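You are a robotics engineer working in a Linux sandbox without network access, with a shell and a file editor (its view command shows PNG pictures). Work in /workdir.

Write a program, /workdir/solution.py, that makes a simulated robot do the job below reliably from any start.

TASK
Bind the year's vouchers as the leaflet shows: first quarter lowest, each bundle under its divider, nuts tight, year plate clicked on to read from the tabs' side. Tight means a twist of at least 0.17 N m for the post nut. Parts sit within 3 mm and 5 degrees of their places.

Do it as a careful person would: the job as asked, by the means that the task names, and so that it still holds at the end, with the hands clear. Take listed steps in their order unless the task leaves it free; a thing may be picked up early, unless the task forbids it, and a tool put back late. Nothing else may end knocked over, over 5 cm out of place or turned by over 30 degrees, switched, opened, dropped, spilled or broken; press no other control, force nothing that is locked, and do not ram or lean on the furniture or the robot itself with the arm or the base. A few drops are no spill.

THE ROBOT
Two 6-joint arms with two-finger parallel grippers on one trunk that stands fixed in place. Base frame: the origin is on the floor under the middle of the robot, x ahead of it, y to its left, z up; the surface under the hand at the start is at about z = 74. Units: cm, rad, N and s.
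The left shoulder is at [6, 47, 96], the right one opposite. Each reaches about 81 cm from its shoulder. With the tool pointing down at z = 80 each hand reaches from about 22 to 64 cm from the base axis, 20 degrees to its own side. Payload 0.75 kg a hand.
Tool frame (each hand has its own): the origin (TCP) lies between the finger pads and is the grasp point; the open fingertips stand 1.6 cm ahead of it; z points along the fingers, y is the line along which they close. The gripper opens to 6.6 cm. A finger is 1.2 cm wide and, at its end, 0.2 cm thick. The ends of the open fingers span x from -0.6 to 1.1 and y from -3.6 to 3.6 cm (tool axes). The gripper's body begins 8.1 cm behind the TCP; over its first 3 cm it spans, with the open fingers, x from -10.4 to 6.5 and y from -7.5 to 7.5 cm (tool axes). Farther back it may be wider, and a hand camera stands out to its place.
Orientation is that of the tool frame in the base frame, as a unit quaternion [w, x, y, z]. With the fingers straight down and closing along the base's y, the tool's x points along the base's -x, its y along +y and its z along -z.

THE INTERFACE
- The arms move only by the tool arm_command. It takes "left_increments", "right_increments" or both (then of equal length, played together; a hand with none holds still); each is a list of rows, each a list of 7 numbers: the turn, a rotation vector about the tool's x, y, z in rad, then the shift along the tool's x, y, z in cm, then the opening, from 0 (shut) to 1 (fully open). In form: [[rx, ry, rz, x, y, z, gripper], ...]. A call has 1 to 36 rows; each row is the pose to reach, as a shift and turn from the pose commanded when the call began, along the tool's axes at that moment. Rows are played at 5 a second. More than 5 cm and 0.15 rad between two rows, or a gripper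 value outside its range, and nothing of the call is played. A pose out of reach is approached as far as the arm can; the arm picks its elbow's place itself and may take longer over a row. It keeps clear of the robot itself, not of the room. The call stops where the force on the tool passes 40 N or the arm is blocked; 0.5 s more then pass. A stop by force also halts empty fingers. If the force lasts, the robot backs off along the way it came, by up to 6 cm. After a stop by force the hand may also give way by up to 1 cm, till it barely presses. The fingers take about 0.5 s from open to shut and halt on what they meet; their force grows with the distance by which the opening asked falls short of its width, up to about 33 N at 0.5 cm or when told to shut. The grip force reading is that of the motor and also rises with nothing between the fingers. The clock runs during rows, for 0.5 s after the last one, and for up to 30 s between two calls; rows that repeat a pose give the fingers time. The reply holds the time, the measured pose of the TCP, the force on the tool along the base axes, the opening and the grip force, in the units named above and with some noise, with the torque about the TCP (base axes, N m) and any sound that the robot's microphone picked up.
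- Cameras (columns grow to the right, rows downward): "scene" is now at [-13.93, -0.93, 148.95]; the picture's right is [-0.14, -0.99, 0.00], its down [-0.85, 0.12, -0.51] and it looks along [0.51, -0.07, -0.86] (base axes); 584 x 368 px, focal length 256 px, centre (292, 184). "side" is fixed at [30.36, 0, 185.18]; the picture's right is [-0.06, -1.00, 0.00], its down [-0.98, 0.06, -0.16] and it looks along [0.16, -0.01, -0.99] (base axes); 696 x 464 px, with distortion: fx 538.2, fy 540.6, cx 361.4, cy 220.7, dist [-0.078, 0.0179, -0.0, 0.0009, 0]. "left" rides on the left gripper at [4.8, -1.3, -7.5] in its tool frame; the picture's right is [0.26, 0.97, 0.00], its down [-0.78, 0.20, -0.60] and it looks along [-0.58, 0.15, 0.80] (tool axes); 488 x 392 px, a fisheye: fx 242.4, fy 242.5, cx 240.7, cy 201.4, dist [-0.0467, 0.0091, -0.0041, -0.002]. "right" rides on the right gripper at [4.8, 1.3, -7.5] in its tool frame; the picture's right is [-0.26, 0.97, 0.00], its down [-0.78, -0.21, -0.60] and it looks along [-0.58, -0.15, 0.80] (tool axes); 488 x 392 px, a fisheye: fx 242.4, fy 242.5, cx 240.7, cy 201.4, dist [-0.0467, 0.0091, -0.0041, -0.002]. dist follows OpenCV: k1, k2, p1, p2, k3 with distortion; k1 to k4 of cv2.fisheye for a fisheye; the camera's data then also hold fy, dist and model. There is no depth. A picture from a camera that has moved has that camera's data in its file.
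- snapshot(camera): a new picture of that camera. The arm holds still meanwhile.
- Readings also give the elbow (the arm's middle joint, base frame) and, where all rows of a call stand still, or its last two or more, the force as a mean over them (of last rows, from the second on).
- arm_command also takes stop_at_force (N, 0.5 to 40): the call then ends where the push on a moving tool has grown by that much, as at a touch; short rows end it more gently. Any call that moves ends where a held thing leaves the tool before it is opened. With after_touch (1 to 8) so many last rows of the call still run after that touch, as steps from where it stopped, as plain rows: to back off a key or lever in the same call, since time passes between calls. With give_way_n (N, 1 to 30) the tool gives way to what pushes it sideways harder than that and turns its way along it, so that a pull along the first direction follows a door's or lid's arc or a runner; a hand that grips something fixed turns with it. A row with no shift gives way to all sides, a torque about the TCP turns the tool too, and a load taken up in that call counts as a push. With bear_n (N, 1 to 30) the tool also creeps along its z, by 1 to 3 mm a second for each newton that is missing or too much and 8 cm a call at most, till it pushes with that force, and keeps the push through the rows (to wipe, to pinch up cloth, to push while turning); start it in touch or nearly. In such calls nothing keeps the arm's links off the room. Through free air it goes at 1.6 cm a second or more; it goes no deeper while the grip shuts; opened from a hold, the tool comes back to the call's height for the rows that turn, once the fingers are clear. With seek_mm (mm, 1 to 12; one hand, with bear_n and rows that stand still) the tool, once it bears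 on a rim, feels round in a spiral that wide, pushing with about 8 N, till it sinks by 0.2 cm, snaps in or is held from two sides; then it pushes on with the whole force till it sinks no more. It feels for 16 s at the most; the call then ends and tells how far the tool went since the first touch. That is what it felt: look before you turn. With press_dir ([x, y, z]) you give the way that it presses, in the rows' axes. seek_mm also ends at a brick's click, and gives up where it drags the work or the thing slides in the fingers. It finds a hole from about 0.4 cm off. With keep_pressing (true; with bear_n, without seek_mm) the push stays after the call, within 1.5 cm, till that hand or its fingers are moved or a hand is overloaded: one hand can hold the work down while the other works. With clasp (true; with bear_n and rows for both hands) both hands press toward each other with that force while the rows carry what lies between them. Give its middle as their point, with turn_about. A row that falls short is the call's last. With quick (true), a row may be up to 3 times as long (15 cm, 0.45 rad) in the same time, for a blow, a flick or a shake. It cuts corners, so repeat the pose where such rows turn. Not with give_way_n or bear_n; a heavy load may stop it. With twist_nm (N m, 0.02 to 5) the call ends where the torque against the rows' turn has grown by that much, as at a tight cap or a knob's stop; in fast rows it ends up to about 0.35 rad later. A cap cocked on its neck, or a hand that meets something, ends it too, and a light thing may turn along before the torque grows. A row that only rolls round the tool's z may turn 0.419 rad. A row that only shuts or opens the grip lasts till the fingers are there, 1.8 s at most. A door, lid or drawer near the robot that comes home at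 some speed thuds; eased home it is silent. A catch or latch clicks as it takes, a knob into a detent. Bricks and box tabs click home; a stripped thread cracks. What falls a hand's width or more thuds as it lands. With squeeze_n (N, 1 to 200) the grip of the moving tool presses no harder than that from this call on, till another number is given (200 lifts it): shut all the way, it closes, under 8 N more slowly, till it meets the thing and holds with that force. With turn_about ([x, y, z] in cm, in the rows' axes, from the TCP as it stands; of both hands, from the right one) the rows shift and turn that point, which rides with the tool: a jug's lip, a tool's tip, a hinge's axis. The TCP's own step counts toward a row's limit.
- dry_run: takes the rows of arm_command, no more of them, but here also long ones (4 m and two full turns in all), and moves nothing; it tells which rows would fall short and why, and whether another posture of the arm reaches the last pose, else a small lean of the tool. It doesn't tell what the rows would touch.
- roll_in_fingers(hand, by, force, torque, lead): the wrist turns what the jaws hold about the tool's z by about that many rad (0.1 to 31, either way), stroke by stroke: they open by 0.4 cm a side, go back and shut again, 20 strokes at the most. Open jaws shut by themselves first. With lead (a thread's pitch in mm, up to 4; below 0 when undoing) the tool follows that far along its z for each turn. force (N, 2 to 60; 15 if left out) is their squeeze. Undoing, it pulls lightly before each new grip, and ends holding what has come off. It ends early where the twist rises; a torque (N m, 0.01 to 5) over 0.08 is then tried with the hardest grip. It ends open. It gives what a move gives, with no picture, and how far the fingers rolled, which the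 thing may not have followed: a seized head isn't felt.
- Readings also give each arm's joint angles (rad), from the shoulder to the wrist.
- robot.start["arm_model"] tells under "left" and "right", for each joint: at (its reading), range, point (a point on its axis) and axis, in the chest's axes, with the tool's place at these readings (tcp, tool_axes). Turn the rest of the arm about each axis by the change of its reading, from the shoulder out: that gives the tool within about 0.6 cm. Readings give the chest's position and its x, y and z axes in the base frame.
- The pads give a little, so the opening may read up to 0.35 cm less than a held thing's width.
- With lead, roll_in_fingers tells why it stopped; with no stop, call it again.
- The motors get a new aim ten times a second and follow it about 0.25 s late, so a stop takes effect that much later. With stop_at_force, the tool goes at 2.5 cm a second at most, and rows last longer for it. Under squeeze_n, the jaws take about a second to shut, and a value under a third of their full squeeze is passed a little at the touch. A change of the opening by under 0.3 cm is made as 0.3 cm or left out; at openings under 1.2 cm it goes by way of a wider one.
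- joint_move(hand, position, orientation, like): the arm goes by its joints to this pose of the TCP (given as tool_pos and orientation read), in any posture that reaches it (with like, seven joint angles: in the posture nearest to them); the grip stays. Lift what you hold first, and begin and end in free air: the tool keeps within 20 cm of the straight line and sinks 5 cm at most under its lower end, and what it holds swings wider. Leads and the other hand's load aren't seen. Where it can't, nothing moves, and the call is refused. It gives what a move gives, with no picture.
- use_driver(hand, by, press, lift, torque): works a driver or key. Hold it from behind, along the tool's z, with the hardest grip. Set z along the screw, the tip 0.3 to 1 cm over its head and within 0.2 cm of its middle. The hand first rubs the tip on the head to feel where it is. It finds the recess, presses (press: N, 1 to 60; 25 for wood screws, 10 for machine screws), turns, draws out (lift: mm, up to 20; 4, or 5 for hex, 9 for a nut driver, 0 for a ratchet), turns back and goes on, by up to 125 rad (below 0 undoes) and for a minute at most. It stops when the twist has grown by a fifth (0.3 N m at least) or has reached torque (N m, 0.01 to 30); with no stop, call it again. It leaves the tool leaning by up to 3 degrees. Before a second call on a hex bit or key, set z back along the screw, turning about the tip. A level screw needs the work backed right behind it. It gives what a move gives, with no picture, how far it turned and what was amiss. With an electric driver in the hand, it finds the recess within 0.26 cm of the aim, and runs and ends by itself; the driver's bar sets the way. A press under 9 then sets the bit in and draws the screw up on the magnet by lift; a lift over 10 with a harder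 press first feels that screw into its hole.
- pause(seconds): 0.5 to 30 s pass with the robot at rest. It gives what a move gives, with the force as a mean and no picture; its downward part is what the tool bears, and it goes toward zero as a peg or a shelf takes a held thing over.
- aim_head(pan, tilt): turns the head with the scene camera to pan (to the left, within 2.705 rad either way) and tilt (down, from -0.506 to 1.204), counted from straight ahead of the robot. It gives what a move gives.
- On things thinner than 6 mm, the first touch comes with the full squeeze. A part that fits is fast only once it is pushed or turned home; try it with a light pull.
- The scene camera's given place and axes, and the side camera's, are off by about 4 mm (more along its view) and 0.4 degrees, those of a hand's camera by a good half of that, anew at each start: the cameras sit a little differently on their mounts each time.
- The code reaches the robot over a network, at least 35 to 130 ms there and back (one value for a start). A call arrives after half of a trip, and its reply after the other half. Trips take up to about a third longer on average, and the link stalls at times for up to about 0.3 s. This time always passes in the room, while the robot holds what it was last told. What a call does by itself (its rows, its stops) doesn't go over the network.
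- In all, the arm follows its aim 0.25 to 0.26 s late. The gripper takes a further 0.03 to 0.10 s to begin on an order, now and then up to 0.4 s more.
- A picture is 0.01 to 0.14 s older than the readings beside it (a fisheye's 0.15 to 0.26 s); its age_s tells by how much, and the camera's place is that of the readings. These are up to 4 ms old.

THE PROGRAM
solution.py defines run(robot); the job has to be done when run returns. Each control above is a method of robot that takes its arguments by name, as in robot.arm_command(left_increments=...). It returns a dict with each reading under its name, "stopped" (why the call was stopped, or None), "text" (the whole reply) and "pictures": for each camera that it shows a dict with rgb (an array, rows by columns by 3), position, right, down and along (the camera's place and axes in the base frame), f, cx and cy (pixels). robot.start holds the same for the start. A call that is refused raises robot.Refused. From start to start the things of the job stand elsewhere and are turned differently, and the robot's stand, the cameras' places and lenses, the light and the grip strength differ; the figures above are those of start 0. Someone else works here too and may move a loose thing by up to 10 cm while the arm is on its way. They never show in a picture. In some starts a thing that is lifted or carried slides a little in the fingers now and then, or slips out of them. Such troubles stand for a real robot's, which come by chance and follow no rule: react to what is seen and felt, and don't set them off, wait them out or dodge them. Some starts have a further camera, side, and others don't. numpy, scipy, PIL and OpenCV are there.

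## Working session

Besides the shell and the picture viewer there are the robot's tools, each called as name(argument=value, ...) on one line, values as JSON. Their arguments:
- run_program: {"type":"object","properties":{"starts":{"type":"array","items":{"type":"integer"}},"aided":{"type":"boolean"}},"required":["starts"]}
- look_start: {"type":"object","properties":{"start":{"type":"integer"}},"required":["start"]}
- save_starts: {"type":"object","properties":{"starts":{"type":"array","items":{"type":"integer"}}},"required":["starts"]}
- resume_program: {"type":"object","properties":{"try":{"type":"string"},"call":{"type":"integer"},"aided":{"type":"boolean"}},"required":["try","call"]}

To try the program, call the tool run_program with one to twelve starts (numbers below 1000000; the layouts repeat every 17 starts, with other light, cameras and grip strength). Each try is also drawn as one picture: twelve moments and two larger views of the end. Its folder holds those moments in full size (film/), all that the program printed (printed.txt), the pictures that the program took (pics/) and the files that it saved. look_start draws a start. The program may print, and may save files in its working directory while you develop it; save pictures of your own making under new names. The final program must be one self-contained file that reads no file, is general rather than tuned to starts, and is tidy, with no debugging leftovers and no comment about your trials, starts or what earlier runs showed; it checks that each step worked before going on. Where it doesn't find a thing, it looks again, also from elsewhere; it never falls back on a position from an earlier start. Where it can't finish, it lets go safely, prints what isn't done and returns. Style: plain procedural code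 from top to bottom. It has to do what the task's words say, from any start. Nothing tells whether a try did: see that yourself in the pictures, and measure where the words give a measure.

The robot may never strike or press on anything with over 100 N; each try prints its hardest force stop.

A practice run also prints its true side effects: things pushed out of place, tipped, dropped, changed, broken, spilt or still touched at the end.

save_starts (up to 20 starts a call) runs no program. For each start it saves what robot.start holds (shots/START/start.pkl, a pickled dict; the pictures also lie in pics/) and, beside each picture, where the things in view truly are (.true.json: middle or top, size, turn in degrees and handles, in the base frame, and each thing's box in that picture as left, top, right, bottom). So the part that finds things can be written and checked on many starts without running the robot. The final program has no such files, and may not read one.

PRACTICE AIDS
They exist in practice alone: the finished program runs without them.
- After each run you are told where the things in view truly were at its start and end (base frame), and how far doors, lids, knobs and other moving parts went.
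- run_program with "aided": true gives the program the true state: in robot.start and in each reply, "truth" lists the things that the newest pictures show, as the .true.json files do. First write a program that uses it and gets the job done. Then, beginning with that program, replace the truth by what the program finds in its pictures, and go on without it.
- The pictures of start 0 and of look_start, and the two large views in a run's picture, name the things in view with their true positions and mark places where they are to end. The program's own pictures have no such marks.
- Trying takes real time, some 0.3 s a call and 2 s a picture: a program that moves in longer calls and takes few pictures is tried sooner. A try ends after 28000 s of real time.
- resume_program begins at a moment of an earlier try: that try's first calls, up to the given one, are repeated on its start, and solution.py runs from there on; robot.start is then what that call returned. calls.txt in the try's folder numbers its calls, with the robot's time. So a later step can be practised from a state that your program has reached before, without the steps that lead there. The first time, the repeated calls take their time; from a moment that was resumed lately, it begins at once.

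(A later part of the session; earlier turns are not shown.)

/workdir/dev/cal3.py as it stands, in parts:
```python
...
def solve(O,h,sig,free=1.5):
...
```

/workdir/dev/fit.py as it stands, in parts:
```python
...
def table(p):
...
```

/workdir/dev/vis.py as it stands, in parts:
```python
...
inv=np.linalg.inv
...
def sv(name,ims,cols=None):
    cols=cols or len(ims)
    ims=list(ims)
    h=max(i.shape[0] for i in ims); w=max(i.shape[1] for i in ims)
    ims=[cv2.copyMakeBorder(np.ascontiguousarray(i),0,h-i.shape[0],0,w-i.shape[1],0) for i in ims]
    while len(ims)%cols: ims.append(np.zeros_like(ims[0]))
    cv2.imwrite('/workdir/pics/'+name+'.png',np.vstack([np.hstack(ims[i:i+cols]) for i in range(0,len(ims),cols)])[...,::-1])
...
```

View /workdir/pics/a.png

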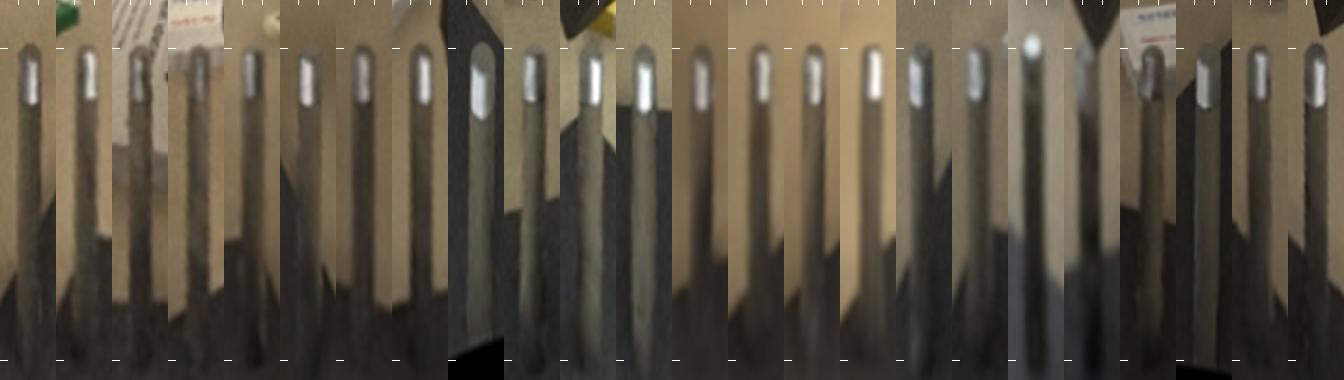

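View /workdir/pics/b.png

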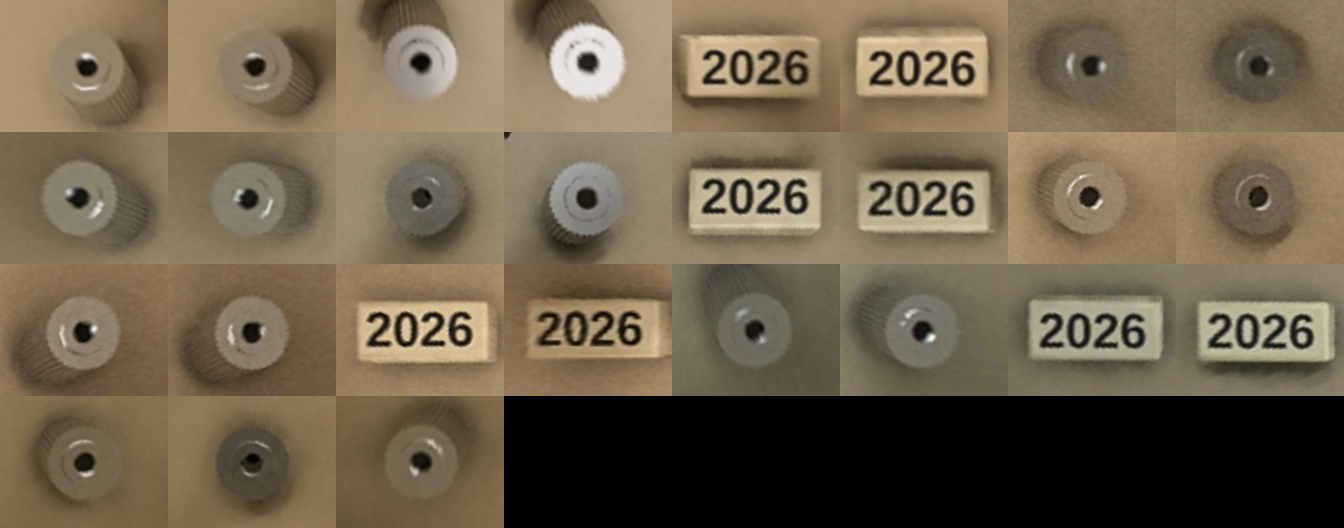

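```bash
cd /workdir; python3 - <<'E'
import pickle,json,glob,collections
st=pickle.load(open('shots/0/start.pkl','rb'))
print([k for k in st])
for h in ('left','right'): print([j['range'] for j in st['arm_model'][h]['joints']] if 'joints' in st['arm_model'][h] else st['arm_model'][h])
S=collections.defaultdict(set)
for f in glob.glob('shots/*/pics/*.true.json'):
    for t in json.load(open(f))['things']: S[t['name']].add((tuple(t['size']),tuple(t['foot_top_z'])))
print([(k,len(v)) for k,v in S.items() if len(v)>1])
E
cat > src/10_head.py <<'E'
"""Binds the year's vouchers: stacks the parts on the binder's posts, tightens the nuts, clicks the plate on.

Poses are 4x4 matrices, in cm. A part's frame lies in the middle of its top face, with x along it and y
toward its holes. A hand's frame lies between its fingertips, with the tool's axes.
"""
import cv2
import numpy as np
from numpy.linalg import inv, norm
from scipy.ndimage import gaussian_filter1d
from scipy.spatial.transform import Rotation

HANDS = ("left", "right")
SIDE = {"left": 1, "right": -1}

# The arms: link lengths, the bend built into the upper arm, and the fingertips in the tool frame.
UPPER_ARM, FOREARM, WRIST_TO_TCP, ARM_BEND = 30.59, 30.0, 19.97, 0.1957
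SHOULDER = {hand: np.array([6.0, 47.0 * SIDE[hand], 96.0]) for hand in HANDS}
REACH = 59.95
FULL_OPENING = 6.6
TIP_AHEAD, TIP_NEAR, TIP_FAR = 1.6, 0.88, -0.09

# The work: heights of the table and the card rests, and each part's length, width and thickness.
TABLE, REST = 74.0, 75.2
CLEAR = 85.0
COLOURS = ("red", "yellow", "green", "blue")
SIZE = {"back": (14.6, 6.0, 0.4), "cover": (14.6, 5.8, 0.4), "bar": (11.0, 1.6, 0.5),
        "nut": (2.5, 2.5, 1.3), "plate": (4.4, 2.0, 0.9),
        "red bundle": (14.0, 5.7, 1.1), "yellow bundle": (14.0, 5.7, 1.4),
        "green bundle": (14.0, 5.7, 1.0), "blue bundle": (14.0, 5.7, 1.3),
        **{colour + " divider": (14.0, 5.7, 0.2) for colour in COLOURS}}
LAYERS = [colour + kind for colour in COLOURS for kind in (" bundle", " divider")] + ["cover", "bar"]
TAB_X = {"red": -5.1, "yellow": -1.7, "green": 1.7, "blue": 5.1}
POSTS = ((-3.5, 1.8), (3.5, 1.8))
POST_HEIGHT, POST_RADIUS, HOLE_RADIUS = 7.8, 0.27, 0.375
STUD_Y = -1.55

# Colours as log brightness, log red/green and log blue/green, less those of the table.
PALETTE = {"table": (0, 0, 0), "shade": (-0.5, 0.02, -0.03), "wood": (-0.25, 0.25, -0.22),
           "white": (0.32, -0.07, 0.14), "grey": (-0.3, -0.08, 0.17), "black": (-0.95, -0.07, 0.18),
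           "maroon": (-0.84, 0.45, 0.08), "red": (-0.44, 0.83, 0.12), "yellow": (-0.1, 0.04, -0.87),
           "green": (-0.44, -0.6, -0.21), "blue": (-0.35, -0.39, 0.67)}
SHADES = list(PALETTE) + ["finger"]

ROBOT = None
ARM = {}        # per hand: calibration, commanded pose, latest reading, friction leads
PLACE = {}      # per part: where it was last seen
MARKS = []      # resting parts that serve to calibrate the arms, each with its sightings


class Trouble(Exception):
    """A step that did not work."""


# ---------------------------------------------------------------- geometry

def frame(rotation=np.eye(3), position=(0, 0, 0)):
    pose = np.eye(4)
    pose[:3, :3], pose[:3, 3] = rotation, position
    return pose


def turn(axis, angle):
    c, s = np.cos(angle), np.sin(angle)
    i, j = (axis + 1) % 3, (axis + 2) % 3
    rotation = np.eye(3)
    rotation[i, i], rotation[i, j], rotation[j, i], rotation[j, j] = c, -s, s, c
    return rotation


def flat(x=0.0, y=0.0, z=0.0, yaw=0.0):
    return frame(turn(2, yaw), (x, y, z))


def from_vector(vector):
    return frame(Rotation.from_rotvec(vector[:3]).as_matrix(), vector[3:])


def to_vector(pose):
    return np.r_[Rotation.from_matrix(pose[:3, :3]).as_rotvec(), pose[:3, 3]]


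def apply(pose, points):
    return np.asarray(points, float) @ pose[:3, :3].T + pose[:3, 3]


def yaw_of(pose):
    return np.arctan2(pose[1, 0] - pose[0, 1], pose[0, 0] + pose[1, 1])


def tilt_of(pose):
    return np.arccos(np.clip(pose[2, 2], -1, 1))


def levelled(pose, z=None):
    return flat(pose[0, 3], pose[1, 3], pose[2, 3] if z is None else z, yaw_of(pose))


def raised(pose, height):
    return flat(z=height) @ pose


def at_height(pose, z):
    return raised(pose, z - pose[2, 3])


def apart(a, b):
    """The distance and the angle between two poses."""
    step = to_vector(inv(a) @ b)
    return norm(step[3:]), norm(step[:3])


def wrapped(angle):
    return (angle + np.pi) % (2 * np.pi) - np.pi


def pointing_down(yaw=0.0, lean=0.0, roll=0.0):
    """A hand that points down with its camera behind it, and leans forward about its closing line."""
    return frame(turn(2, yaw) @ turn(0, roll) @ turn(1, -lean) @ np.diag([-1.0, 1.0, -1.0]))


TCP_TO_TIP = flat(z=TIP_AHEAD)
CAMERA_MOUNT = {"left": from_vector([-0.5437, -0.4186, 1.2633, 4.77, -1.265, -7.5 - TIP_AHEAD]),
                "right": from_vector([-0.4483, -0.5822, 1.7584, 4.77, 1.265, -7.5 - TIP_AHEAD])}

E
cat > src/20_arm.py <<'E'

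# ---------------------------------------------------------------- kinematics

def chain(hand, joints):
    """The fingertips' pose, and a point on each joint's axis with that axis."""
    waist = turn(2, joints[0])
    fore = waist @ turn(1, joints[1] + joints[2])
    rolled = fore @ turn(2, joints[3])
    tool = rolled @ turn(1, joints[4]) @ turn(2, joints[5])
    elbow = SHOULDER[hand] + UPPER_ARM * (waist @ turn(1, joints[1] + ARM_BEND))[:, 2]
    wrist = elbow + FOREARM * fore[:, 2]
    pivots = np.array([SHOULDER[hand], SHOULDER[hand], elbow, wrist, wrist, wrist])
    axes = np.array([waist[:, 2], waist[:, 1], waist[:, 1], fore[:, 2], rolled[:, 1], tool[:, 2]])
    return frame(tool, wrist + (WRIST_TO_TCP + TIP_AHEAD) * tool[:, 2]), pivots, axes


def wrist_of(hand, pose):
    return pose[:3, 3] - (WRIST_TO_TCP + TIP_AHEAD) * pose[:3, 2] - SHOULDER[hand]


def solve_joints(hand, pose):
    wrist = wrist_of(hand, pose)
    waist = np.arctan2(wrist[1], wrist[0])
    bend = np.arccos(np.clip((wrist @ wrist - UPPER_ARM ** 2 - FOREARM ** 2) / (2 * UPPER_ARM * FOREARM), -1, 1))
    upper = np.arctan2(norm(wrist[:2]), wrist[2]) - np.arctan2(FOREARM * np.sin(bend), UPPER_ARM + FOREARM * np.cos(bend))
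    rest = (turn(2, waist) @ turn(1, upper + bend)).T @ pose[:3, :3]
    return np.array([waist, upper - ARM_BEND, bend + ARM_BEND, np.arctan2(rest[1, 2], rest[0, 2]),
                     np.arccos(np.clip(rest[2, 2], -1, 1)), np.arctan2(rest[2, 1], -rest[2, 0])])


def base_error(hand):
    shoulder = frame(position=SHOULDER[hand])
    return shoulder @ from_vector(ARM[hand]["errors"][6:]) @ inv(shoulder)


def true_pose(hand, joints=None):
    """Where the fingertips truly are when the joints read so."""
    joints = ARM[hand]["joints"] if joints is None else joints
    return base_error(hand) @ chain(hand, joints + ARM[hand]["errors"][:6])[0]


def joints_for(hand, pose):
    """What the joints read when the fingertips truly are at this pose."""
    joints = solve_joints(hand, inv(base_error(hand)) @ pose) - ARM[hand]["errors"][:6]
    joints[5] = wrapped(joints[5])
    return joints


def reachable(hand, pose, spare=0.0):
    if norm(wrist_of(hand, inv(base_error(hand)) @ pose)) > REACH - spare:
        return False
    joints = joints_for(hand, pose)
    return joints[2] < 2.3 and abs(joints[3]) < 1.5 and 0.35 < joints[4] < 1.95 and abs(joints[5]) < 2.93 - 0.1 * spare


def within_reach(hand, pose):
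    """The pose, drawn in toward the shoulder as far as the arm's length demands."""
    wrist = wrist_of(hand, inv(base_error(hand)) @ pose)
    excess = norm(wrist[:2]) - np.sqrt((REACH - 0.05) ** 2 - wrist[2] ** 2)
    return flat(*(-max(excess, 0) * wrist[:2] / norm(wrist[:2]))) @ pose


# ---------------------------------------------------------------- motion

def take_readings(reply):
    for hand in HANDS:
        w, x, y, z = reply[hand + "_orientation"]
        pose = frame(Rotation.from_quat([x, y, z, w]).as_matrix(), reply[hand + "_tool_pos"]) @ TCP_TO_TIP
        ARM[hand].update(joints=solve_joints(hand, pose), gap=reply[hand + "_finger_gap"],
                         force=np.array(reply[hand + "_force"]))
    return reply


def lose_aim(hand):
    """Notes that the robot has changed the commanded pose by itself."""
    ARM[hand].update(aim=ARM[hand]["joints"].copy(), aim_known=False)


def regain_aim(hand):
    """Makes the commanded pose known again by naming it outright. The hand must be in free air."""
    arm = ARM[hand]
    tool = chain(hand, arm["joints"])[0] @ inv(TCP_TO_TIP)
    x, y, z, w = Rotation.from_matrix(tool[:3, :3]).as_quat().tolist()
    arm["aim"] = arm["joints"].copy()
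    try:
        take_readings(ROBOT.joint_move(hand=hand, position=tool[:3, 3].tolist(), orientation=[w, x, y, z]))
        arm["aim_known"] = True
    except ROBOT.Refused:
        pass


def play(hand, aims, rest=2, **options):
    """Commands these joint angles one after the other. Returns the last reply."""
    arm = ARM[hand]
    aims = list(aims) + [aims[-1]] * rest
    while aims:
        batch, aims = aims[:36], aims[36:]
        origin = inv(chain(hand, arm["aim"])[0] @ inv(TCP_TO_TIP))
        rows = [[*to_vector(origin @ chain(hand, aim)[0] @ inv(TCP_TO_TIP)).tolist(), arm["opening"]] for aim in batch]
        reply = take_readings(ROBOT.arm_command(**{hand + "_increments": rows}, **options))
        arm["aim"] = batch[-1].copy()
        if reply["stopped"] or "commanded pose" in reply["text"]:
            lose_aim(hand)
            break
    return reply


def follow(hand, path):
    """Moves along these true poses, leading each joint by what its friction holds it back."""
    arm = ARM[hand]
    before, each = arm["joints"].copy(), np.arange(6)
    course = [before] + [joints_for(hand, pose) for pose in path]
    lead, way, aims = arm["aim"] - before, np.zeros(6, int), []
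    for last, joints in zip(course, course[1:]):
        moving = np.abs(joints - last) > np.array([5, 5, 7, 15, 12, 20]) * 1e-4 / len(path)
        way = np.where(moving, np.sign(joints - last), way).astype(int)
        lead = np.where(moving, arm["leads"][(way > 0) * 1, each], lead)
        aim = joints + lead
        aim[2] = max(aim[2], ARM_BEND + 0.24)
        aims.append(aim)
    reply = play(hand, aims)
    if reply["stopped"]:
        raise Trouble(f"the {hand} arm was stopped: {reply['stopped']}")
    if len(path) < 8:
        stuck = np.abs(arm["joints"] - before) < 0.3 * np.abs(course[-1] - before)
        found = np.clip(arm["aim"] - arm["joints"] + 0.001 * way * stuck, -0.06, 0.06)
        arm["leads"][(way > 0) * 1, each] = np.where(way != 0, found, arm["leads"][(way > 0) * 1, each])
        low, high = arm["leads"]
        arm["leads"] = np.array([np.where(way > 0, np.minimum(low, high - 0.002), low),
                                 np.where(way < 0, np.maximum(high, low + 0.002), high)])


def line(start, goal, step):
    """Poses along the straight way, no farther apart than the step."""
    distance, angle = apart(start, goal)
    count = int(max(distance / step, angle / (0.04 * step))) + 1
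    change = to_vector(inv(start) @ goal)
    return [start @ from_vector(change * (i + 1) / count) for i in range(count)]


def glide(hand, goal, stride=1.5):
    """Goes straight to the goal, correcting its course after each stride."""
    for pose in line(true_pose(hand), goal, stride):
        follow(hand, [within_reach(hand, part) for part in line(true_pose(hand), pose, 0.3 * stride)])


def settle(hand, goal, tolerance=0.05):
    """Closes in on a goal that is near. Returns the distance left."""
    for _ in range(8):
        distance, angle = apart(true_pose(hand), goal)
        if distance < tolerance and angle < 0.1 * tolerance:
            break
        follow(hand, line(true_pose(hand), goal, 0.5))
    return apart(true_pose(hand), goal)[0]


def rise(hand, z=CLEAR):
    """Goes straight up till the fingertips are this high."""
    pose = true_pose(hand)
    if pose[2, 3] < z - 0.7:
        follow(hand, [within_reach(hand, part) for part in line(pose, at_height(pose, z), 1.0)])


def travel(hand, goal):
    """Goes over everything to a goal in free air, swinging round the shoulder and keeping a load level."""
    rise(hand)
    if not ARM[hand]["aim_known"]:
        regain_aim(hand)
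    start, goal = true_pose(hand), within_reach(hand, goal)
    change = joints_for(hand, goal) - ARM[hand]["joints"]
    spin = change[0] - change[5]
    spin += wrapped(yaw_of(goal @ inv(start)) - spin)
    lean = Rotation.from_matrix(start[:3, :3].T @ turn(2, -spin) @ goal[:3, :3]).as_rotvec()
    ends = [wrist_of(hand, pose) for pose in (start, goal)]
    ends = np.array([[norm(wrist[:2]), np.arctan2(wrist[1], wrist[0]), pose[2, 3]] for wrist, pose in zip(ends, (start, goal))])
    length = norm((ends[1] - ends[0]) * [1, 75, 1]) + 22 * norm(lean)
    count = int(max(length / 2.8, (abs(spin) + norm(lean)) / 0.075)) + 3
    path = []
    for share in (1 - np.cos(np.pi * np.arange(1, count + 1) / count)) / 2:
        radius, bearing, z = ends[0] + share * (ends[1] - ends[0])
        rotation = turn(2, share * spin) @ start[:3, :3] @ Rotation.from_rotvec(share * lean).as_matrix()
        place = SHOULDER[hand] + radius * turn(2, bearing)[:, 0] + (WRIST_TO_TCP + TIP_AHEAD) * rotation[:, 2]
        path.append(within_reach(hand, frame(rotation, (place[0], place[1], z))))
    follow(hand, path)


def set_grip(hand, gap, squeeze=None):
    """Opens or shuts the fingers. Returns the gap that they come to."""
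    ARM[hand]["opening"] = float(np.clip(gap / FULL_OPENING, 0, 1))
    play(hand, [ARM[hand]["aim"]], rest=5 if gap == 0 else 2, **({"squeeze_n": squeeze} if squeeze else {}))
    return ARM[hand]["gap"]


def park(hand):
    home = flat(30, 47 * SIDE[hand], 94) @ pointing_down()
    if apart(true_pose(hand), home)[0] > 4:
        travel(hand, home)


def wake(robot):
    global ROBOT
    ROBOT = robot
    PLACE.clear()
    MARKS.clear()
    for hand in HANDS:
        ARM[hand] = {"errors": np.zeros(12), "mount": CAMERA_MOUNT[hand], "opening": 1.0, "table colours": [],
                     "leads": np.array([[-3, -16, -5, -7, -9, -7], [3, 5, 9, 7, 0, 7]]) * 1e-3}
    take_readings(robot.start)
    for hand in HANDS:
        lose_aim(hand)

E
grep -ho "[^.]*commanded pose[^.]*\." -r runs/00[345]*/ --include=*.txt | sort | uniq -c | head
```

```text
['stopped', 'text', 'time', 'left_tool_pos', 'left_orientation', 'left_force', 'left_torque', 'left_finger_gap', 'left_grasp_force', 'left_joint angles', 'left_elbow', 'right_tool_pos', 'right_orientation', 'right_force', 'right_torque', 'right_finger_gap', 'right_grasp_force', 'right_joint angles', 'right_elbow', 'chest position', 'chest axes', 'head pan, tilt', 'pictures', 'arm_model']
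{'at': [0.91577, 0.33301, 0.0, 1.22801, 0.00244, 1.59628, 0.91124], 'range': [[-3.05433, 3.05433], [-1.81514, 1.22173], [0.0, 0.0], [0.03491, 3.10669], [-3.05433, 3.05433], [-1.8326, 2.19911], [-3.05433, 3.05433]], 'point': [[6.0, 47.0, -4.81], [6.0, 47.0, 0.0], [6.0, 47.0, 0.0], [15.4, 34.76, 26.41], [27.59, 18.9, 26.6], [33.68, 10.97, 26.7], [33.56, 11.09, 16.23]], 'axis': [[0.0, 0.0, -1.0], [0.793, 0.6092, 0.0], [0.0, 0.0, 0.0], [0.793, 0.6092, 0.0], [-0.6092, 0.793, -0.0098], [0.793, 0.6092, -0.0024], [0.0116, -0.011, 0.9999]], 'slides': [False, False, False, False, False, False, False], 'tcp': [33.46, 11.19, 6.73], 'tool_axes': [[-0.9999, 0.0038, 0.0108], [0.0039, 0.9999, 0.011], [-0.0108, 0.011, -0.9999]]}
{'at': [0.86708, 0.04259, 0.0, 1.41825, -0.00244, 1.69297, 0.86464], 'range': [[-3.05433, 3.05433], [-1.81514, 1.22173], [0.0, 0.0], [0.03491, 3.10669], [-3.05433, 3.05433], [-1.8326, 2.19911], [-3.05433, 3.05433]], 'point': [[6.0, -47.0, -4.8], [6.0, -47.0, 0.0], [6.0, -47.0, 0.0], [10.68, -41.49, 29.72], [23.54, -26.33, 31.91], [29.97, -18.75, 33.01], [29.91, -18.87, 22.54]], 'axis': [[0.0, 0.0, 1.0], [-0.7624, 0.6471, 0.0], [0.0, 0.0, 0.0], [-0.7624, 0.6471, 0.0], [0.6432, 0.7578, 0.1097], [-0.7622, 0.6473, -0.0025], [-0.006, -0.0109, -0.9999]], 'slides': [False, False, False, False, False, False, False], 'tcp': [29.86, -18.97, 13.04], 'tool_axes': [[-1.0, -0.0012, 0.0052], [-0.0013, 0.9999, -0.0109], [-0.0052, -0.0109, -0.9999]]}
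[]
```

```bash
cd /workdir; python3 - <<'E'
import re
s=open('src/20_arm.py').read()
a=s.index('def reachable');b=s.index('# ---------------------------------------------------------------- motion')
s=s[:a]+'''def overreach(hand, pose):
    """How far the wrist would be beyond what the arm's length and the shoulder's range allow."""
    wrist = wrist_of(hand, inv(base_error(hand)) @ pose)
    radius = np.sqrt(max(REACH ** 2 - wrist[2] ** 2, 0))
    if -20 < wrist[2] < 5:
        upper = SHOULDER_LIMIT + ARM_BEND + ARM[hand]["errors"][1]
        radius = min(radius, UPPER_ARM * np.sin(upper) + np.sqrt(FOREARM ** 2 - (UPPER_ARM * np.cos(upper) - wrist[2]) ** 2))
    return norm(wrist[:2]) - radius


def reachable(hand, pose, spare=0.0):
    if overreach(hand, pose) > -spare:
        return False
    joints = joints_for(hand, pose)
    return joints[2] < 2.3 and abs(joints[3]) < 1.5 and 0.35 < joints[4] < 2.0 and abs(joints[5]) < 2.95 - 0.15 * spare


def within_reach(hand, pose):
    """The pose, drawn in toward the shoulder as far as it has to be."""
    outward = wrist_of(hand, pose)[:2]
    return flat(*(-max(overreach(hand, pose), 0) * outward / norm(outward))) @ pose


'''+s[b:]
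open('src/20_arm.py','w').write(s)
s=open('src/10_head.py').read()
s=s.replace('REACH = 59.95\n','REACH, SHOULDER_LIMIT = 59.95, 1.205\n')
open('src/10_head.py','w').write(s)
E
cat > src/30_see.py <<'E'

# ---------------------------------------------------------------- pictures

def project(view, points):
    """The pixels at which the fisheye shows these points of its own frame."""
    picture = view["picture"]
    radius = np.hypot(points[..., 0], points[..., 1]) + 1e-9
    angle = np.arctan2(radius, points[..., 2])
    scale = angle * np.polyval([*picture["dist"][3::-1], 1], angle * angle) / radius
    return np.stack([picture["f"] * points[..., 0] * scale + picture["cx"],
                     picture["fy"] * points[..., 1] * scale + picture["cy"]], -1)


def sample(image, pixels):
    pixels = np.clip(pixels, -5, 2000).astype(np.float32)
    return cv2.remap(image, pixels[..., 0], pixels[..., 1], cv2.INTER_LINEAR)


def camera_pose(view):
    return true_pose(view["hand"], view["joints"]) @ ARM[view["hand"]]["mount"]


def plan_view(view, plane, half, scale):
    """The pixels that show a square grid on a plane given in the base frame, with the grid's steps."""
    steps = np.arange(-round(half * scale), round(half * scale) + 1) / scale
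    x, y = np.meshgrid(steps, steps)
    return project(view, apply(inv(camera_pose(view)) @ plane, np.stack([x, y, 0 * x], -1))), steps


def hull_mask(view, pose, corners):
    """The pixels that a convex body covers; the pose is in the camera's frame."""
    corners = apply(pose, corners)
    shares = np.linspace(0, 1, 9)[:, None, None, None]
    pixels = project(view, (corners[:, None] * shares + corners[None] * (1 - shares)).reshape(-1, 3))
    mask = np.zeros(view["picture"]["rgb"].shape[:2], np.uint8)
    return cv2.fillConvexPoly(mask, cv2.convexHull(np.round(pixels).astype(np.int32)), 1)


def hide(view, mask):
    view["open"] = view["open"] * (1 - cv2.dilate(mask, np.ones((5, 5), np.uint8)))


def look(hand):
    """Takes a picture with this hand's camera and sorts its pixels by colour."""
    arm = ARM[hand]
    picture = ROBOT.snapshot(camera=hand)["pictures"][hand]
    rows, columns = np.indices(picture["rgb"].shape[:2])
    inside = np.hypot(columns - picture["cx"], rows - picture["cy"]) < 236
    view = {"hand": hand, "picture": picture, "joints": arm["joints"].copy(), "gap": arm["gap"],
            "rgb": picture["rgb"].astype(np.float32), "open": inside.astype(np.float32)}
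    for side in (1, -1):
        for sections in (((0, 0.25), (3.0, 1.5)), ((2.9, 2.3), (6.5, 3.6))):
            corners = [(x, side * (arm["gap"] / 2 + y), -back) for back, thick in sections for y in (0, thick)
                       for x in (TIP_FAR - 0.36 * back, TIP_NEAR + 0.22 * back)]
            hide(view, hull_mask(view, inv(arm["mount"]), corners))
    logs = np.log(cv2.GaussianBlur(view["rgb"], (0, 0), 0.7) + 8)
    tones = np.dstack([logs.mean(2), logs[..., 0] - logs[..., 1], logs[..., 2] - logs[..., 1]])
    if len(arm["table colours"]) < 7:
        pixels, _ = plan_view(view, levelled(true_pose(hand), TABLE), 16, 1)
        seen = sample(tones, pixels)[sample(view["open"], pixels) > 0.9]
        arm["table colours"].append(np.median(seen, 0))
    view["tones"] = tones - np.median(arm["table colours"], 0)
    scaled = view["tones"] / np.float32([0.25, 0.09, 0.09])
    centres = (np.array(list(PALETTE.values())) / [0.25, 0.09, 0.09]).astype(np.float32)
    odds = scaled @ centres.T - (centres ** 2).sum(1) / 2
    odds = np.exp(odds - odds.max(2, keepdims=True))
    view["shades"] = {name: np.ascontiguousarray(share) for name, share in zip(PALETTE, np.moveaxis(odds / odds.sum(2, keepdims=True), 2, 0))}
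    view["shades"]["finger"] = np.clip(-view["tones"][..., 0] - 0.1, 0, 0.8)
    return view


# ---------------------------------------------------------------- outlines
# An outline is an array of edge points: place (3), direction (3), outward direction (3), the depth of the
# side face below it (negative where that face can't be told from the top), and the colour inside.

def edge(start, end, outward, shade, depth=0.0, step=0.25):
    start, end = np.array(start, float), np.array(end, float)
    length = norm(end - start)
    along = (end - start) / length
    return np.array([[*(start + along * distance), *along, *outward, depth, SHADES.index(shade)]
                     for distance in np.linspace(0.2, length - 0.2, max(int(length / step), 3))])


def rectangle(x0, x1, y0, y1, shade, depth=0.0, z=0.0, sides="SNWE"):
    ends = {"S": ((x0, y0, z), (x1, y0, z), (0, -1, 0)), "N": ((x0, y1, z), (x1, y1, z), (0, 1, 0)),
            "W": ((x0, y0, z), (x0, y1, z), (-1, 0, 0)), "E": ((x1, y0, z), (x1, y1, z), (1, 0, 0))}
    return np.vstack([edge(*ends[side], shade, depth) for side in sides])


def circle(x, y, z, radius, shade, outward=1, depth=0.0, count=16):
    angles = np.arange(count) * 2 * np.pi / count
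    return np.array([[x + radius * c, y + radius * s, z, -s, c, 0, outward * c, outward * s, 0, depth, SHADES.index(shade)]
                     for c, s in zip(np.cos(angles), np.sin(angles))])


def shade_of(name):
    return "white" if "bundle" in name else {"back": "black", "cover": "maroon", "bar": "grey"}.get(name, name.split()[0])


def holes_of(name):
    return [(x, 0.0 if name == "bar" else y) for x, y in POSTS]


def outline(name):
    length, width, thick = SIZE[name]
    x, y, shade, colour = length / 2, width / 2, shade_of(name), name.split()[0]
    parts = [] if name == "back" else [circle(*hole, 0, HOLE_RADIUS, shade, -1, 0.2 * ("divider" in name)) for hole in holes_of(name)]
    if "bundle" in name:
        parts += [rectangle(-4.3, x, -y, y, shade, -thick, sides="SNE"), rectangle(-6.57, -4.32, -y, y, colour, sides="WE"),
                  rectangle(-6.57, -4.32, -y, y, colour, -thick, sides="SN")]
    elif "divider" in name:
        body, tab = rectangle(-x, x, -y, y, shade, thick), TAB_X[colour]
        parts += [body[(body[:, 7] > -0.5) | (np.abs(body[:, 0] - tab) > 1.8)],
                  rectangle(tab - 1.5, tab + 1.5, -3.95, -y, shade, thick, sides="S")]
    else:
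        parts.append(rectangle(-x, x, -y, y, shade, thick))
    return np.vstack(parts)


def post_outline(eye, low):
    """The posts' flanks from this height up, as seen from a point in the back's frame."""
    parts = []
    for post in POSTS:
        across = np.cross((0, 0, 1), eye - (*post, 0))
        for outward in (across / norm(across), -across / norm(across)):
            flank = np.array([*post, 0]) + POST_RADIUS * outward
            neck = flank + (0, 0, POST_HEIGHT - 1.2)
            parts.append(edge(neck, neck + (0, 0, 1.2) - 0.06 * outward, outward, "grey", step=0.2))
            if low < POST_HEIGHT - 2:
                parts.append(edge(flank + (0, 0, low), neck, outward, "grey", step=0.3))
    return np.vstack(parts)


def finger_outline(gap):
    parts = []
    for side in (1, -1):
        far, near = np.array([TIP_FAR, side * gap / 2, 0]), np.array([TIP_NEAR, side * gap / 2, 0])
        back = near + (0, side * 0.231, 0)
        parts += [edge(far, far + 2.6 * np.array([-0.353, side * 0.095, -1]), (-1, -side, 0), "finger", step=0.15),
                  edge(far, near, (0, -side, 0), "finger", step=0.12),
                  edge(back, back + 1.6 * np.array([0.21, side * 0.405, -1]), (1, 0, 0), "finger", step=0.1)]
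    return np.vstack(parts)


def find_edges(view, pose, edges, reach):
    """Looks across each edge point for the edge: by colour when far off, by contrast when near."""
    points, along, outward, depth, shades = edges[:, :3], edges[:, 3:6], edges[:, 6:9], edges[:, 9], edges[:, 10]
    pixels = project(view, apply(pose, points))
    tangent = project(view, apply(pose, points + 0.01 * along)) - pixels
    tangent /= norm(tangent, axis=1)[:, None]
    normal = tangent[:, ::-1] * [-1, 1]
    normal *= np.sign(((project(view, apply(pose, points + 0.01 * outward)) - pixels) * normal).sum(1))[:, None]
    feet = points - np.outer(np.abs(depth), (0, 0, 1))
    face = ((project(view, apply(pose, feet)) - pixels) * normal).sum(1)
    usable = ~((depth < 0) & (face > 0.4) & (face < 3.5) & (reach < 3))
    points = np.where(((depth > 0) & (face > 0))[:, None], feet, points)
    pixels = project(view, apply(pose, points))
    offsets = np.arange(-reach - 2, reach + 2.01, 0.25)
    probes = pixels[:, None] + normal[:, None] * offsets[:, None]
    usable &= sample(view["open"], probes).min(1) > 0.5
    if reach >= 3:
        share = np.zeros(probes.shape[:2], np.float32)
        for shade in np.unique(shades):
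            share[shades == shade] = sample(view["shades"][SHADES[int(shade)]], probes[shades == shade])
        strength = -gaussian_filter1d(share, 4, axis=1, order=1) / 0.02
    else:
        colour = sum(sample(view["rgb"], probes + shift * tangent[:, None]) for shift in (-1, 0, 1)) / 3
        strength = norm(gaussian_filter1d(colour, 2.5, axis=1, order=1), axis=2)
    each = np.arange(len(points))
    peak = np.argmax((strength * np.exp(-(offsets / reach / 2) ** 2))[:, 8:-8], 1) + 8
    for _ in range(2):
        peak += (strength[each, peak + 1] > strength[each, peak]) * 1 - (strength[each, peak - 1] > strength[each, peak])
    a, b, c = (strength[each, peak + shift] for shift in (-1, 0, 1))
    miss = offsets[peak] + 0.25 * np.clip((a - c) / np.minimum(a - 2 * b + c, -1e-9) / 2, -1, 1)
    found = usable & (b > 1) & (b >= np.maximum(a, c))
    return points[found], pixels[found], normal[found], miss[found], usable.sum()


def fit(view, pose, edges, reaches=(10, 6, 4, 3, 1.5, 1.5, 1.25), slack=(0.2, 0.2, 2, 10, 10, 2)):
    """Moves a pose, given in the camera's frame, till the outline lies on the picture's edges.

    The slack tells how far it may be off, in its own axes. Returns the pose, its weight matrix, the share
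    of the outline that is in view, and the share of that which was found.
    """
    first, hold = pose, np.diag(0.25 / np.array(slack) ** 2)
    for reach in reaches:
        points, pixels, normal, miss, usable = find_edges(view, pose, edges, reach)
        if len(miss) < 8:
            return {"pose": first, "weight": np.zeros((6, 6)), "seen": 0.0, "found": 0.0}
        slopes = np.stack([((project(view, apply(pose @ from_vector(1e-4 * unit), points)) - pixels) * normal).sum(1)
                           for unit in np.eye(6)], 1) * 1e4
        step, drift, pull = np.zeros(6), to_vector(inv(first) @ pose), hold * max(reach / 1.5, 1) ** 2
        for _ in range(6):
            trust = 1 / (1 + ((miss - slopes @ step) / max(0.3, reach / 4)) ** 2)
            weight = slopes.T @ (slopes * trust[:, None])
            step = np.linalg.solve(weight + pull, slopes.T @ (trust * miss) - pull @ drift)
        pose = pose @ from_vector(step)
    return {"pose": pose, "weight": 4 * weight, "seen": usable / len(edges),
            "found": (np.abs(miss - slopes @ step) < 0.8).sum() / usable}


def find_mount(views):
    """Finds how the camera truly sits on the hand, from the fingers in its pictures."""
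    arm, fits = ARM[views[0]["hand"]], []
    for view in views:
        whole = dict(view, open=np.ones_like(view["open"]))
        fits.append(fit(whole, inv(CAMERA_MOUNT[view["hand"]]), finger_outline(view["gap"]),
                        (16, 10, 6, 4, 3, 1.5, 1.5), (0.004, 0.004, 0.004, 1, 1, 1)))
    steps = [to_vector(CAMERA_MOUNT[views[0]["hand"]] @ one["pose"]) for one in fits if one["found"] > 0.75]
    if steps:
        arm["mount"] = inv(from_vector(np.median(steps, 0))) @ CAMERA_MOUNT[views[0]["hand"]]


# ---------------------------------------------------------------- finding the flat parts

def patches(name):
    """Where a part shows its colours and where it doesn't, as weighted rectangles."""
    x, y = SIZE[name][0] / 2, SIZE[name][1] / 2
    shade, colour = shade_of(name), name.split()[0]
    if "bundle" in name:
        return [(-4.3, x, -y, y, shade, 0.7), (-6.6, -4.3, -y, y, colour, 0.7), (-x - 1.5, x + 1.5, -y - 1.5, y + 1.5, shade, -0.4),
                (-x - 1.5, x + 1.5, -y - 1.5, y + 1.5, colour, -0.6)]
    body = [(-x, x, -y, y, shade, 1.4), (-x - 1.2, x + 1.2, -y - 1.2, y + 1.2, shade, -0.75)]
    return body + ([(TAB_X[colour] - 1.5, TAB_X[colour] + 1.5, -3.9, -y, shade, 0.15)] if "divider" in name else [])


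def rough_places(view, names, centre, half, yaws):
    """For each part, the two best matches of its colours around this point, with their scores."""
    scale, rim = 3, 9
    pixels, steps = plan_view(view, flat(*centre), half + rim, scale)
    x, y = np.meshgrid(steps + centre[0], steps + centre[1])
    on_table = sample(view["open"], pixels) * (x > 19) * (x < 86)
    plans = {shade: sample(view["shades"][shade], pixels) * on_table.astype(np.float32)
             for shade in {patch[4] for name in names for patch in patches(name)}}
    size, count, middle = len(steps), len(steps) - 2 * rim * scale, (len(steps) - 1) / 2
    matches = {name: [] for name in names}
    for yaw in yaws:
        spin = cv2.getRotationMatrix2D((middle, middle), np.degrees(yaw), 1)
        sums = {shade: cv2.integral(cv2.warpAffine(plan, spin, (size, size)), sdepth=cv2.CV_32F) for shade, plan in plans.items()}
        for name in names:
            score = 0
            for *bounds, shade, weight in patches(name):
                j0, j1, i0, i1 = (int((bound + rim) * scale + 1) for bound in bounds)
                total = sums[shade][i1:i1 + count] - sums[shade][i0:i0 + count]
                score = score + (total[:, j1:j1 + count] - total[:, j0:j0 + count]) * (weight / (i1 - i0) / (j1 - j0))
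            _, best, _, (j, i) = cv2.minMaxLoc(score)
            matches[name].append((best, flat(*centre, yaw) @ flat(steps[j + rim * scale], steps[i + rim * scale])))
    for name in names:
        ranked = sorted(matches[name], key=lambda match: -match[0])
        matches[name] = ranked[:1] + [match for match in ranked if apart(match[1], ranked[0][1])[0] > 4][:1]
    return matches


def fit_part(view, name, guess, either_way=False, **options):
    """Fits a part from a guess in the base frame. Returns the sighting, or None if it isn't there."""
    camera = camera_pose(view)
    sighting = fit(view, inv(camera) @ guess, outline(name), **options)
    if either_way and name != "bar":
        ways = [sighting, fit(view, sighting["pose"] @ flat(yaw=np.pi), outline(name), (3, 1.5, 1.25))]
        votes = [way["found"] * way["seen"] for way in ways]
        if name == "back":
            posts = [fit(view, way["pose"], post_outline(inv(way["pose"])[:3, 3], 0), (2, 1.5), [0.002] * 3 + [0.05] * 3) for way in ways]
            votes = [way["found"] for way in posts]
            if abs(votes[0] - votes[1]) < 0.2 or min(way["seen"] for way in posts) < 0.3:
                return None
        sighting = ways[int(np.argmax(votes))]
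    if sighting["seen"] < 0.5 or sighting["found"] < 0.68:
        return None
    return dict(sighting, hand=view["hand"], joints=view["joints"], name=name)


def seen_pose(sighting):
    return camera_pose(sighting) @ sighting["pose"]


def resting_height(name):
    return (TABLE if "bundle" in name or name in ("back", "nut", "plate") else REST) + SIZE[name][2]


def search(view, names, centre=None, half=22):
    """Sightings of those of the flat parts that the picture shows."""
    camera = camera_pose(view)
    if centre is None:
        centre = camera[:2, 3] + 12 * camera[:2, 2]
    sightings = {}
    for name, matches in rough_places(view, names, (*centre, REST), half, np.radians(np.arange(0, 360, 10))).items():
        for score, guess in matches:
            eye = camera[:3, 3]
            guess[:3, 3] = eye + (guess[:3, 3] - eye) * (eye[2] - resting_height(name)) / (eye[2] - REST)
            sighting = fit_part(view, name, guess, either_way=True) if score > 0.3 else None
            if sighting and tilt_of(seen_pose(sighting)) < 0.25 and abs(seen_pose(sighting)[2, 3] - REST) < 4:
                sightings[name] = sighting
                break
    return sightings


# ---------------------------------------------------------------- calibration

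def calibrate(rounds=2):
    """Adjusts each arm's joint offsets and footing, and the marks, till all sightings agree."""
    size = 24 + 4 * len(MARKS)
    leeway = [0.02, 0.015, 0.015, 0.05, 0.04, 0.06, 0.008, 0.008, 1e-4, 0.4, 0.4, 0.5] * 2
    for mark in MARKS:
        leeway += [3, 30, 30, mark["height leeway"]]
    hold = 1 / np.array(leeway) ** 2
    for left in range(rounds - 1, -1, -1):
        state = np.r_[ARM["left"]["errors"], ARM["right"]["errors"],
                      np.ravel([[0, 0, 0, mark["pose"][2, 3] - mark["height"]] for mark in MARKS])]
        normal, gradient = np.diag(hold), hold * state
        for index, mark in enumerate(MARKS):
            place = mark["pose"][:3, 3]
            for sighting in mark["sightings"]:
                hand = sighting["hand"]
                tips, pivots, axes = chain(hand, sighting["joints"] + ARM[hand]["errors"][:6])
                miss = to_vector(inv(mark["pose"]) @ base_error(hand) @ tips @ ARM[hand]["mount"] @ sighting["pose"])
                axes, pivots = np.vstack([axes, np.eye(3)]), np.vstack([pivots, [SHOULDER[hand]] * 3])
                slopes = np.vstack([np.c_[axes, np.cross(axes, place - pivots)], np.eye(6)[3:]]).T
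                slopes = np.c_[np.kron(np.eye(2), mark["pose"][:3, :3].T) @ slopes, -np.eye(6)[:, 2:]]
                weight = sighting["certainty"] / (1 + miss @ sighting["certainty"] @ miss / (12 * 4 ** max(left - 1, 0)))
                slots = np.r_[12 * HANDS.index(hand) + np.arange(12), 24 + 4 * index + np.arange(4)]
                normal[np.ix_(slots, slots)] += slopes.T @ weight @ slopes
                gradient[slots] += slopes.T @ weight @ miss
        step = -np.linalg.solve(normal, gradient)
        for index, hand in enumerate(HANDS):
            ARM[hand]["errors"] = ARM[hand]["errors"] + step[12 * index:12 * index + 12]
        for mark, (yaw, x, y, z) in zip(MARKS, step[24:size].reshape(-1, 4)):
            mark["pose"] = mark["pose"] @ flat(x, y, z, yaw)


def add_sighting(sighting, tolerance=0.25, height=None):
    """Files a sighting of a level part under its mark, or under a new one if the part has moved."""
    pose = seen_pose(sighting)
    floor = np.diag([0.006 if "divider" in sighting["name"] else 0.003, 0.002, 0.001, 0.02, 0.02, 0.03]) ** 2
    sighting["certainty"] = inv(inv(sighting["weight"] + 1e-3 * np.eye(6)) + floor)
    marks = [mark for mark in MARKS if mark["name"] == sighting["name"] and mark["current"]]
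    if not marks or apart(marks[0]["pose"], levelled(pose))[0] > tolerance or apart(marks[0]["pose"], levelled(pose))[1] > tolerance / 8:
        forget_mark(sighting["name"])
        marks = [{"name": sighting["name"], "pose": levelled(pose, height), "sightings": [], "current": True,
                  "height": height or pose[2, 3], "height leeway": 0.05 if height else 1.0}]
        MARKS.append(marks[0])
    marks[0]["sightings"].append(sighting)


def forget_mark(name):
    for mark in MARKS:
        mark["current"] &= mark["name"] != name

E
cat > build.py <<'E'
import glob,sys
extra=sys.argv[1:]
src=''.join(open(f).read() for f in sorted(glob.glob('/workdir/src/[0-9]*.py')))
open('/workdir/dev/lib.py','w').write(src)
if extra!=['lib']:
    open('/workdir/solution.py','w').write(src.rstrip()+'\n'+''.join('\n\n'+open(f).read() for f in extra))
E
python3 build.py lib; cd dev; cat > t1.py <<'E'
import lib,pickle,time,sys
from lib import *
from vis import sv
np.set_printoptions(precision=2,suppress=True,linewidth=220)
NAME={'binder back':'back','binder cover':'cover','clamp bar':'bar','post nut':'nut','year plate':'plate',**{c+' voucher bundle':c+' bundle' for c in COLOURS},**{o+' quarter divider':c+' divider' for o,c in zip(('first','second','third','fourth'),COLOURS)}}
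def tp(t):
    n=NAME[t['name']];T=flat(*t['centre'][:2],t['foot_top_z'][0]+SIZE[n][2],np.radians(t['yaw']))
    return T@flat(0,.55) if 'divider' in n else T
class Fake:
    def __init__(s,L): s.start=L[0]['r']
    def snapshot(s,camera): return {'pictures':{camera:s.l['pic']}}
def view(R,l):
    R.l=l;take_readings(l['r']);return look(l['cam'])
def load(s):
    L=[l for l in pickle.load(open(f'/workdir/runs/006_start{s}/log.pkl','rb')) if l['kind']=='pic']
    R=Fake(L);wake(R);return R,L
FL=['back']+LAYERS
if __name__=='__main__':
  for s in (0,18,36,54,72,90):
    R,L=load(s);t0=time.time()
    TR={NAME[t['name']]:tp(t) for l in L for t in l['truth'] if t['name'] in NAME}
    for h in HANDS:
        V=[view(R,l) for l in L if l['cam']==h and l['tag']=='survey']
        find_mount(V)
        for v in V:
            S=search(v,FL)
            for n,x in S.items(): add_sighting(x,6,resting_height(n))
            calibrate(4)
    calibrate(6)
    print(s,round(time.time()-t0,1),[(m['name'][:7],len(m['sightings']),round(float(apart(m['pose'],TR[m['name']])[0]),1),int(57*apart(m['pose'],TR[m['name']])[1])) for m in MARKS],set(FL)-{m['name'] for m in MARKS})
    print('  ',[(ARM[h]['mount']-CAMERA_MOUNT[h])[:3,3]*10 for h in HANDS],ARM['left']['errors'][:6]*57.3,ARM['right']['errors'][:6]*57.3)
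  ims=[]
  for l in [l for l in L if l['tag']=='grip'][1::3]:
    v=view(R,l);im=(255*(v['rgb']/255)**.6);im[...,2]+=60*(1-v['open']);ims.append(im.clip(0,255).astype(np.uint8)[::-1,::-1])
  sv('a',ims)
E
python3 t1.py | sed "s/array//g; s/'//g"
```

```text
0 3.5 [(red div, 3, 0.4, 0), (blue di, 3, 0.5, 0), (back, 3, 0.3, 0), (yellow , 1, 0.4, 0), (green d, 5, 0.3, 0), (cover, 1, 0.4, 0), (bar, 1, 1.1, 0), (yellow , 1, 28.2, 148), (red bun, 1, 0.3, 0), (yellow , 1, 27.4, 30), (green b, 3, 0.4, 0), (blue bu, 1, 0.7, 178), (yellow , 2, 0.3, 0), (blue bu, 1, 28.2, 147), (red bun, 1, 27.4, 91), (blue bu, 1, 0.2, 0), (blue bu, 1, 0.4, 178)] set()
   [([ 2.99,  0.82, -2.43]), ([-0.27, -3.79, -0.14])] [ 0.44  1.03  0.25  0.15  0.49 -1.77] [-1.08 -0.08 -0.03  3.84 -0.4   0.04]
18 2.9 [(red div, 3, 0.5, 0), (green d, 3, 0.7, 0), (blue di, 1, 0.5, 0), (cover, 1, 1.7, 178), (cover, 2, 1.1, 0), (bar, 1, 1.1, 1), (red bun, 1, 21.3, 88), (yellow , 1, 0.8, 0), (blue bu, 2, 14.5, 54), (back, 2, 0.7, 0), (red bun, 1, 0.8, 0), (yellow , 1, 0.7, 0), (green b, 1, 42.2, 26), (blue bu, 1, 31.5, 35), (red bun, 1, 31.7, 35), (yellow , 1, 14.8, 54), (green b, 1, 1.0, 0), (blue bu, 2, 0.8, 0), (red bun, 1, 21.3, 88), (yellow , 3, 0.8, 0), (green b, 1, 37.8, 115), (red bun, 2, 0.9, 0), (green b, 1, 42.0, 26), (blue bu, 1, 31.3, 35)] set()
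   [([ 2.06, -1.58, -3.94]), ([ 3.73,  1.73, -3.22])] [ 0.2  -0.2  -1.03  1.8   0.66 -6.55] [-0.46 -0.3  -0.62  1.97 -1.61  0.47]
36 2.9 [(red div, 3, 0.9, 0), (green d, 3, 0.8, 0), (blue di, 2, 0.9, 0), (cover, 1, 0.9, 0), (back, 4, 0.6, 0), (blue bu, 1, 1.7, 1), (cover, 1, 1.2, 177), (yellow , 4, 0.6, 0), (blue bu, 1, 26.1, 165), (red bun, 2, 0.5, 0), (green b, 1, 36.1, 174), (blue bu, 1, 47.1, 31), (green b, 1, 0.7, 0)] {bar, yellow divider}
   [([-0.43,  3.25,  2.24]), ([ 0.31, -1.97, -0.16])] [ 1.16 -0.8   0.62 -2.47  2.24  1.28] [ 0.56 -1.09 -0.18 -0.36  0.85 -0.27]
54 3.3 [(red div, 4, 0.3, 0), (bar, 1, 51.3, 9), (blue di, 3, 0.4, 0), (yellow , 1, 0.3, 0), (green d, 6, 0.2, 0), (cover, 1, 0.3, 0), (back, 4, 0.1, 0), (red bun, 1, 0.1, 0), (yellow , 3, 0.1, 0), (red bun, 1, 25.2, 170), (green b, 1, 35.2, 67), (blue bu, 1, 0.2, 0), (blue bu, 1, 25.0, 30), (red bun, 2, 0.1, 0), (yellow , 1, 22.5, 9), (blue bu, 1, 21.4, 38)] set()
   [([-1.36,  1.05, -0.7 ]), ([-0.76, -1.84,  0.87])] [-1.02 -0.1  -0.83  4.01  1.4   0.02] [ 0.22  0.13 -0.23 -0.18 -0.11 -5.01]
72 2.7 [(red div, 2, 0.4, 0), (yellow , 3, 0.5, 0), (green d, 3, 0.4, 0), (blue di, 1, 0.4, 0), (cover, 1, 0.5, 0), (bar, 1, 1.4, 0), (green b, 1, 0.4, 0), (yellow , 2, 0.4, 0), (red bun, 2, 0.9, 0), (yellow , 1, 30.6, 53), (green b, 1, 54.0, 35), (blue bu, 2, 1.1, 0), (back, 2, 1.3, 1), (yellow , 2, 1.2, 0)] set()
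   [([-3.47, -0.24, -0.12]), ([ 0.6 , -0.05,  2.61])] [ 0.   -0.33 -0.46 -0.06 -0.65  2.99] [-0.   -0.46 -0.16 -1.71 -1.43 -1.37]
90 2.9 [(red div, 3, 0.6, 0), (green d, 4, 0.5, 0), (blue di, 3, 0.7, 0), (bar, 2, 0.9, 0), (yellow , 1, 0.9, 0), (cover, 1, 0.9, 0), (back, 1, 0.7, 179), (red bun, 2, 0.2, 0), (yellow , 2, 0.3, 0), (green b, 2, 0.2, 0), (blue bu, 1, 35.9, 60), (blue bu, 3, 0.2, 0), (red bun, 1, 38.4, 117), (yellow , 1, 20.6, 50), (back, 1, 0.4, 0), (yellow , 1, 0.3, 0)] set()
   [([-1.12,  0.05, -0.15]), ([-2.37, -0.41, -1.51])] [-0.65 -0.28 -0.86  3.78  0.87 -2.68] [-0.88 -0.19  0.57  2.78 -0.71 -2.3 ]
```

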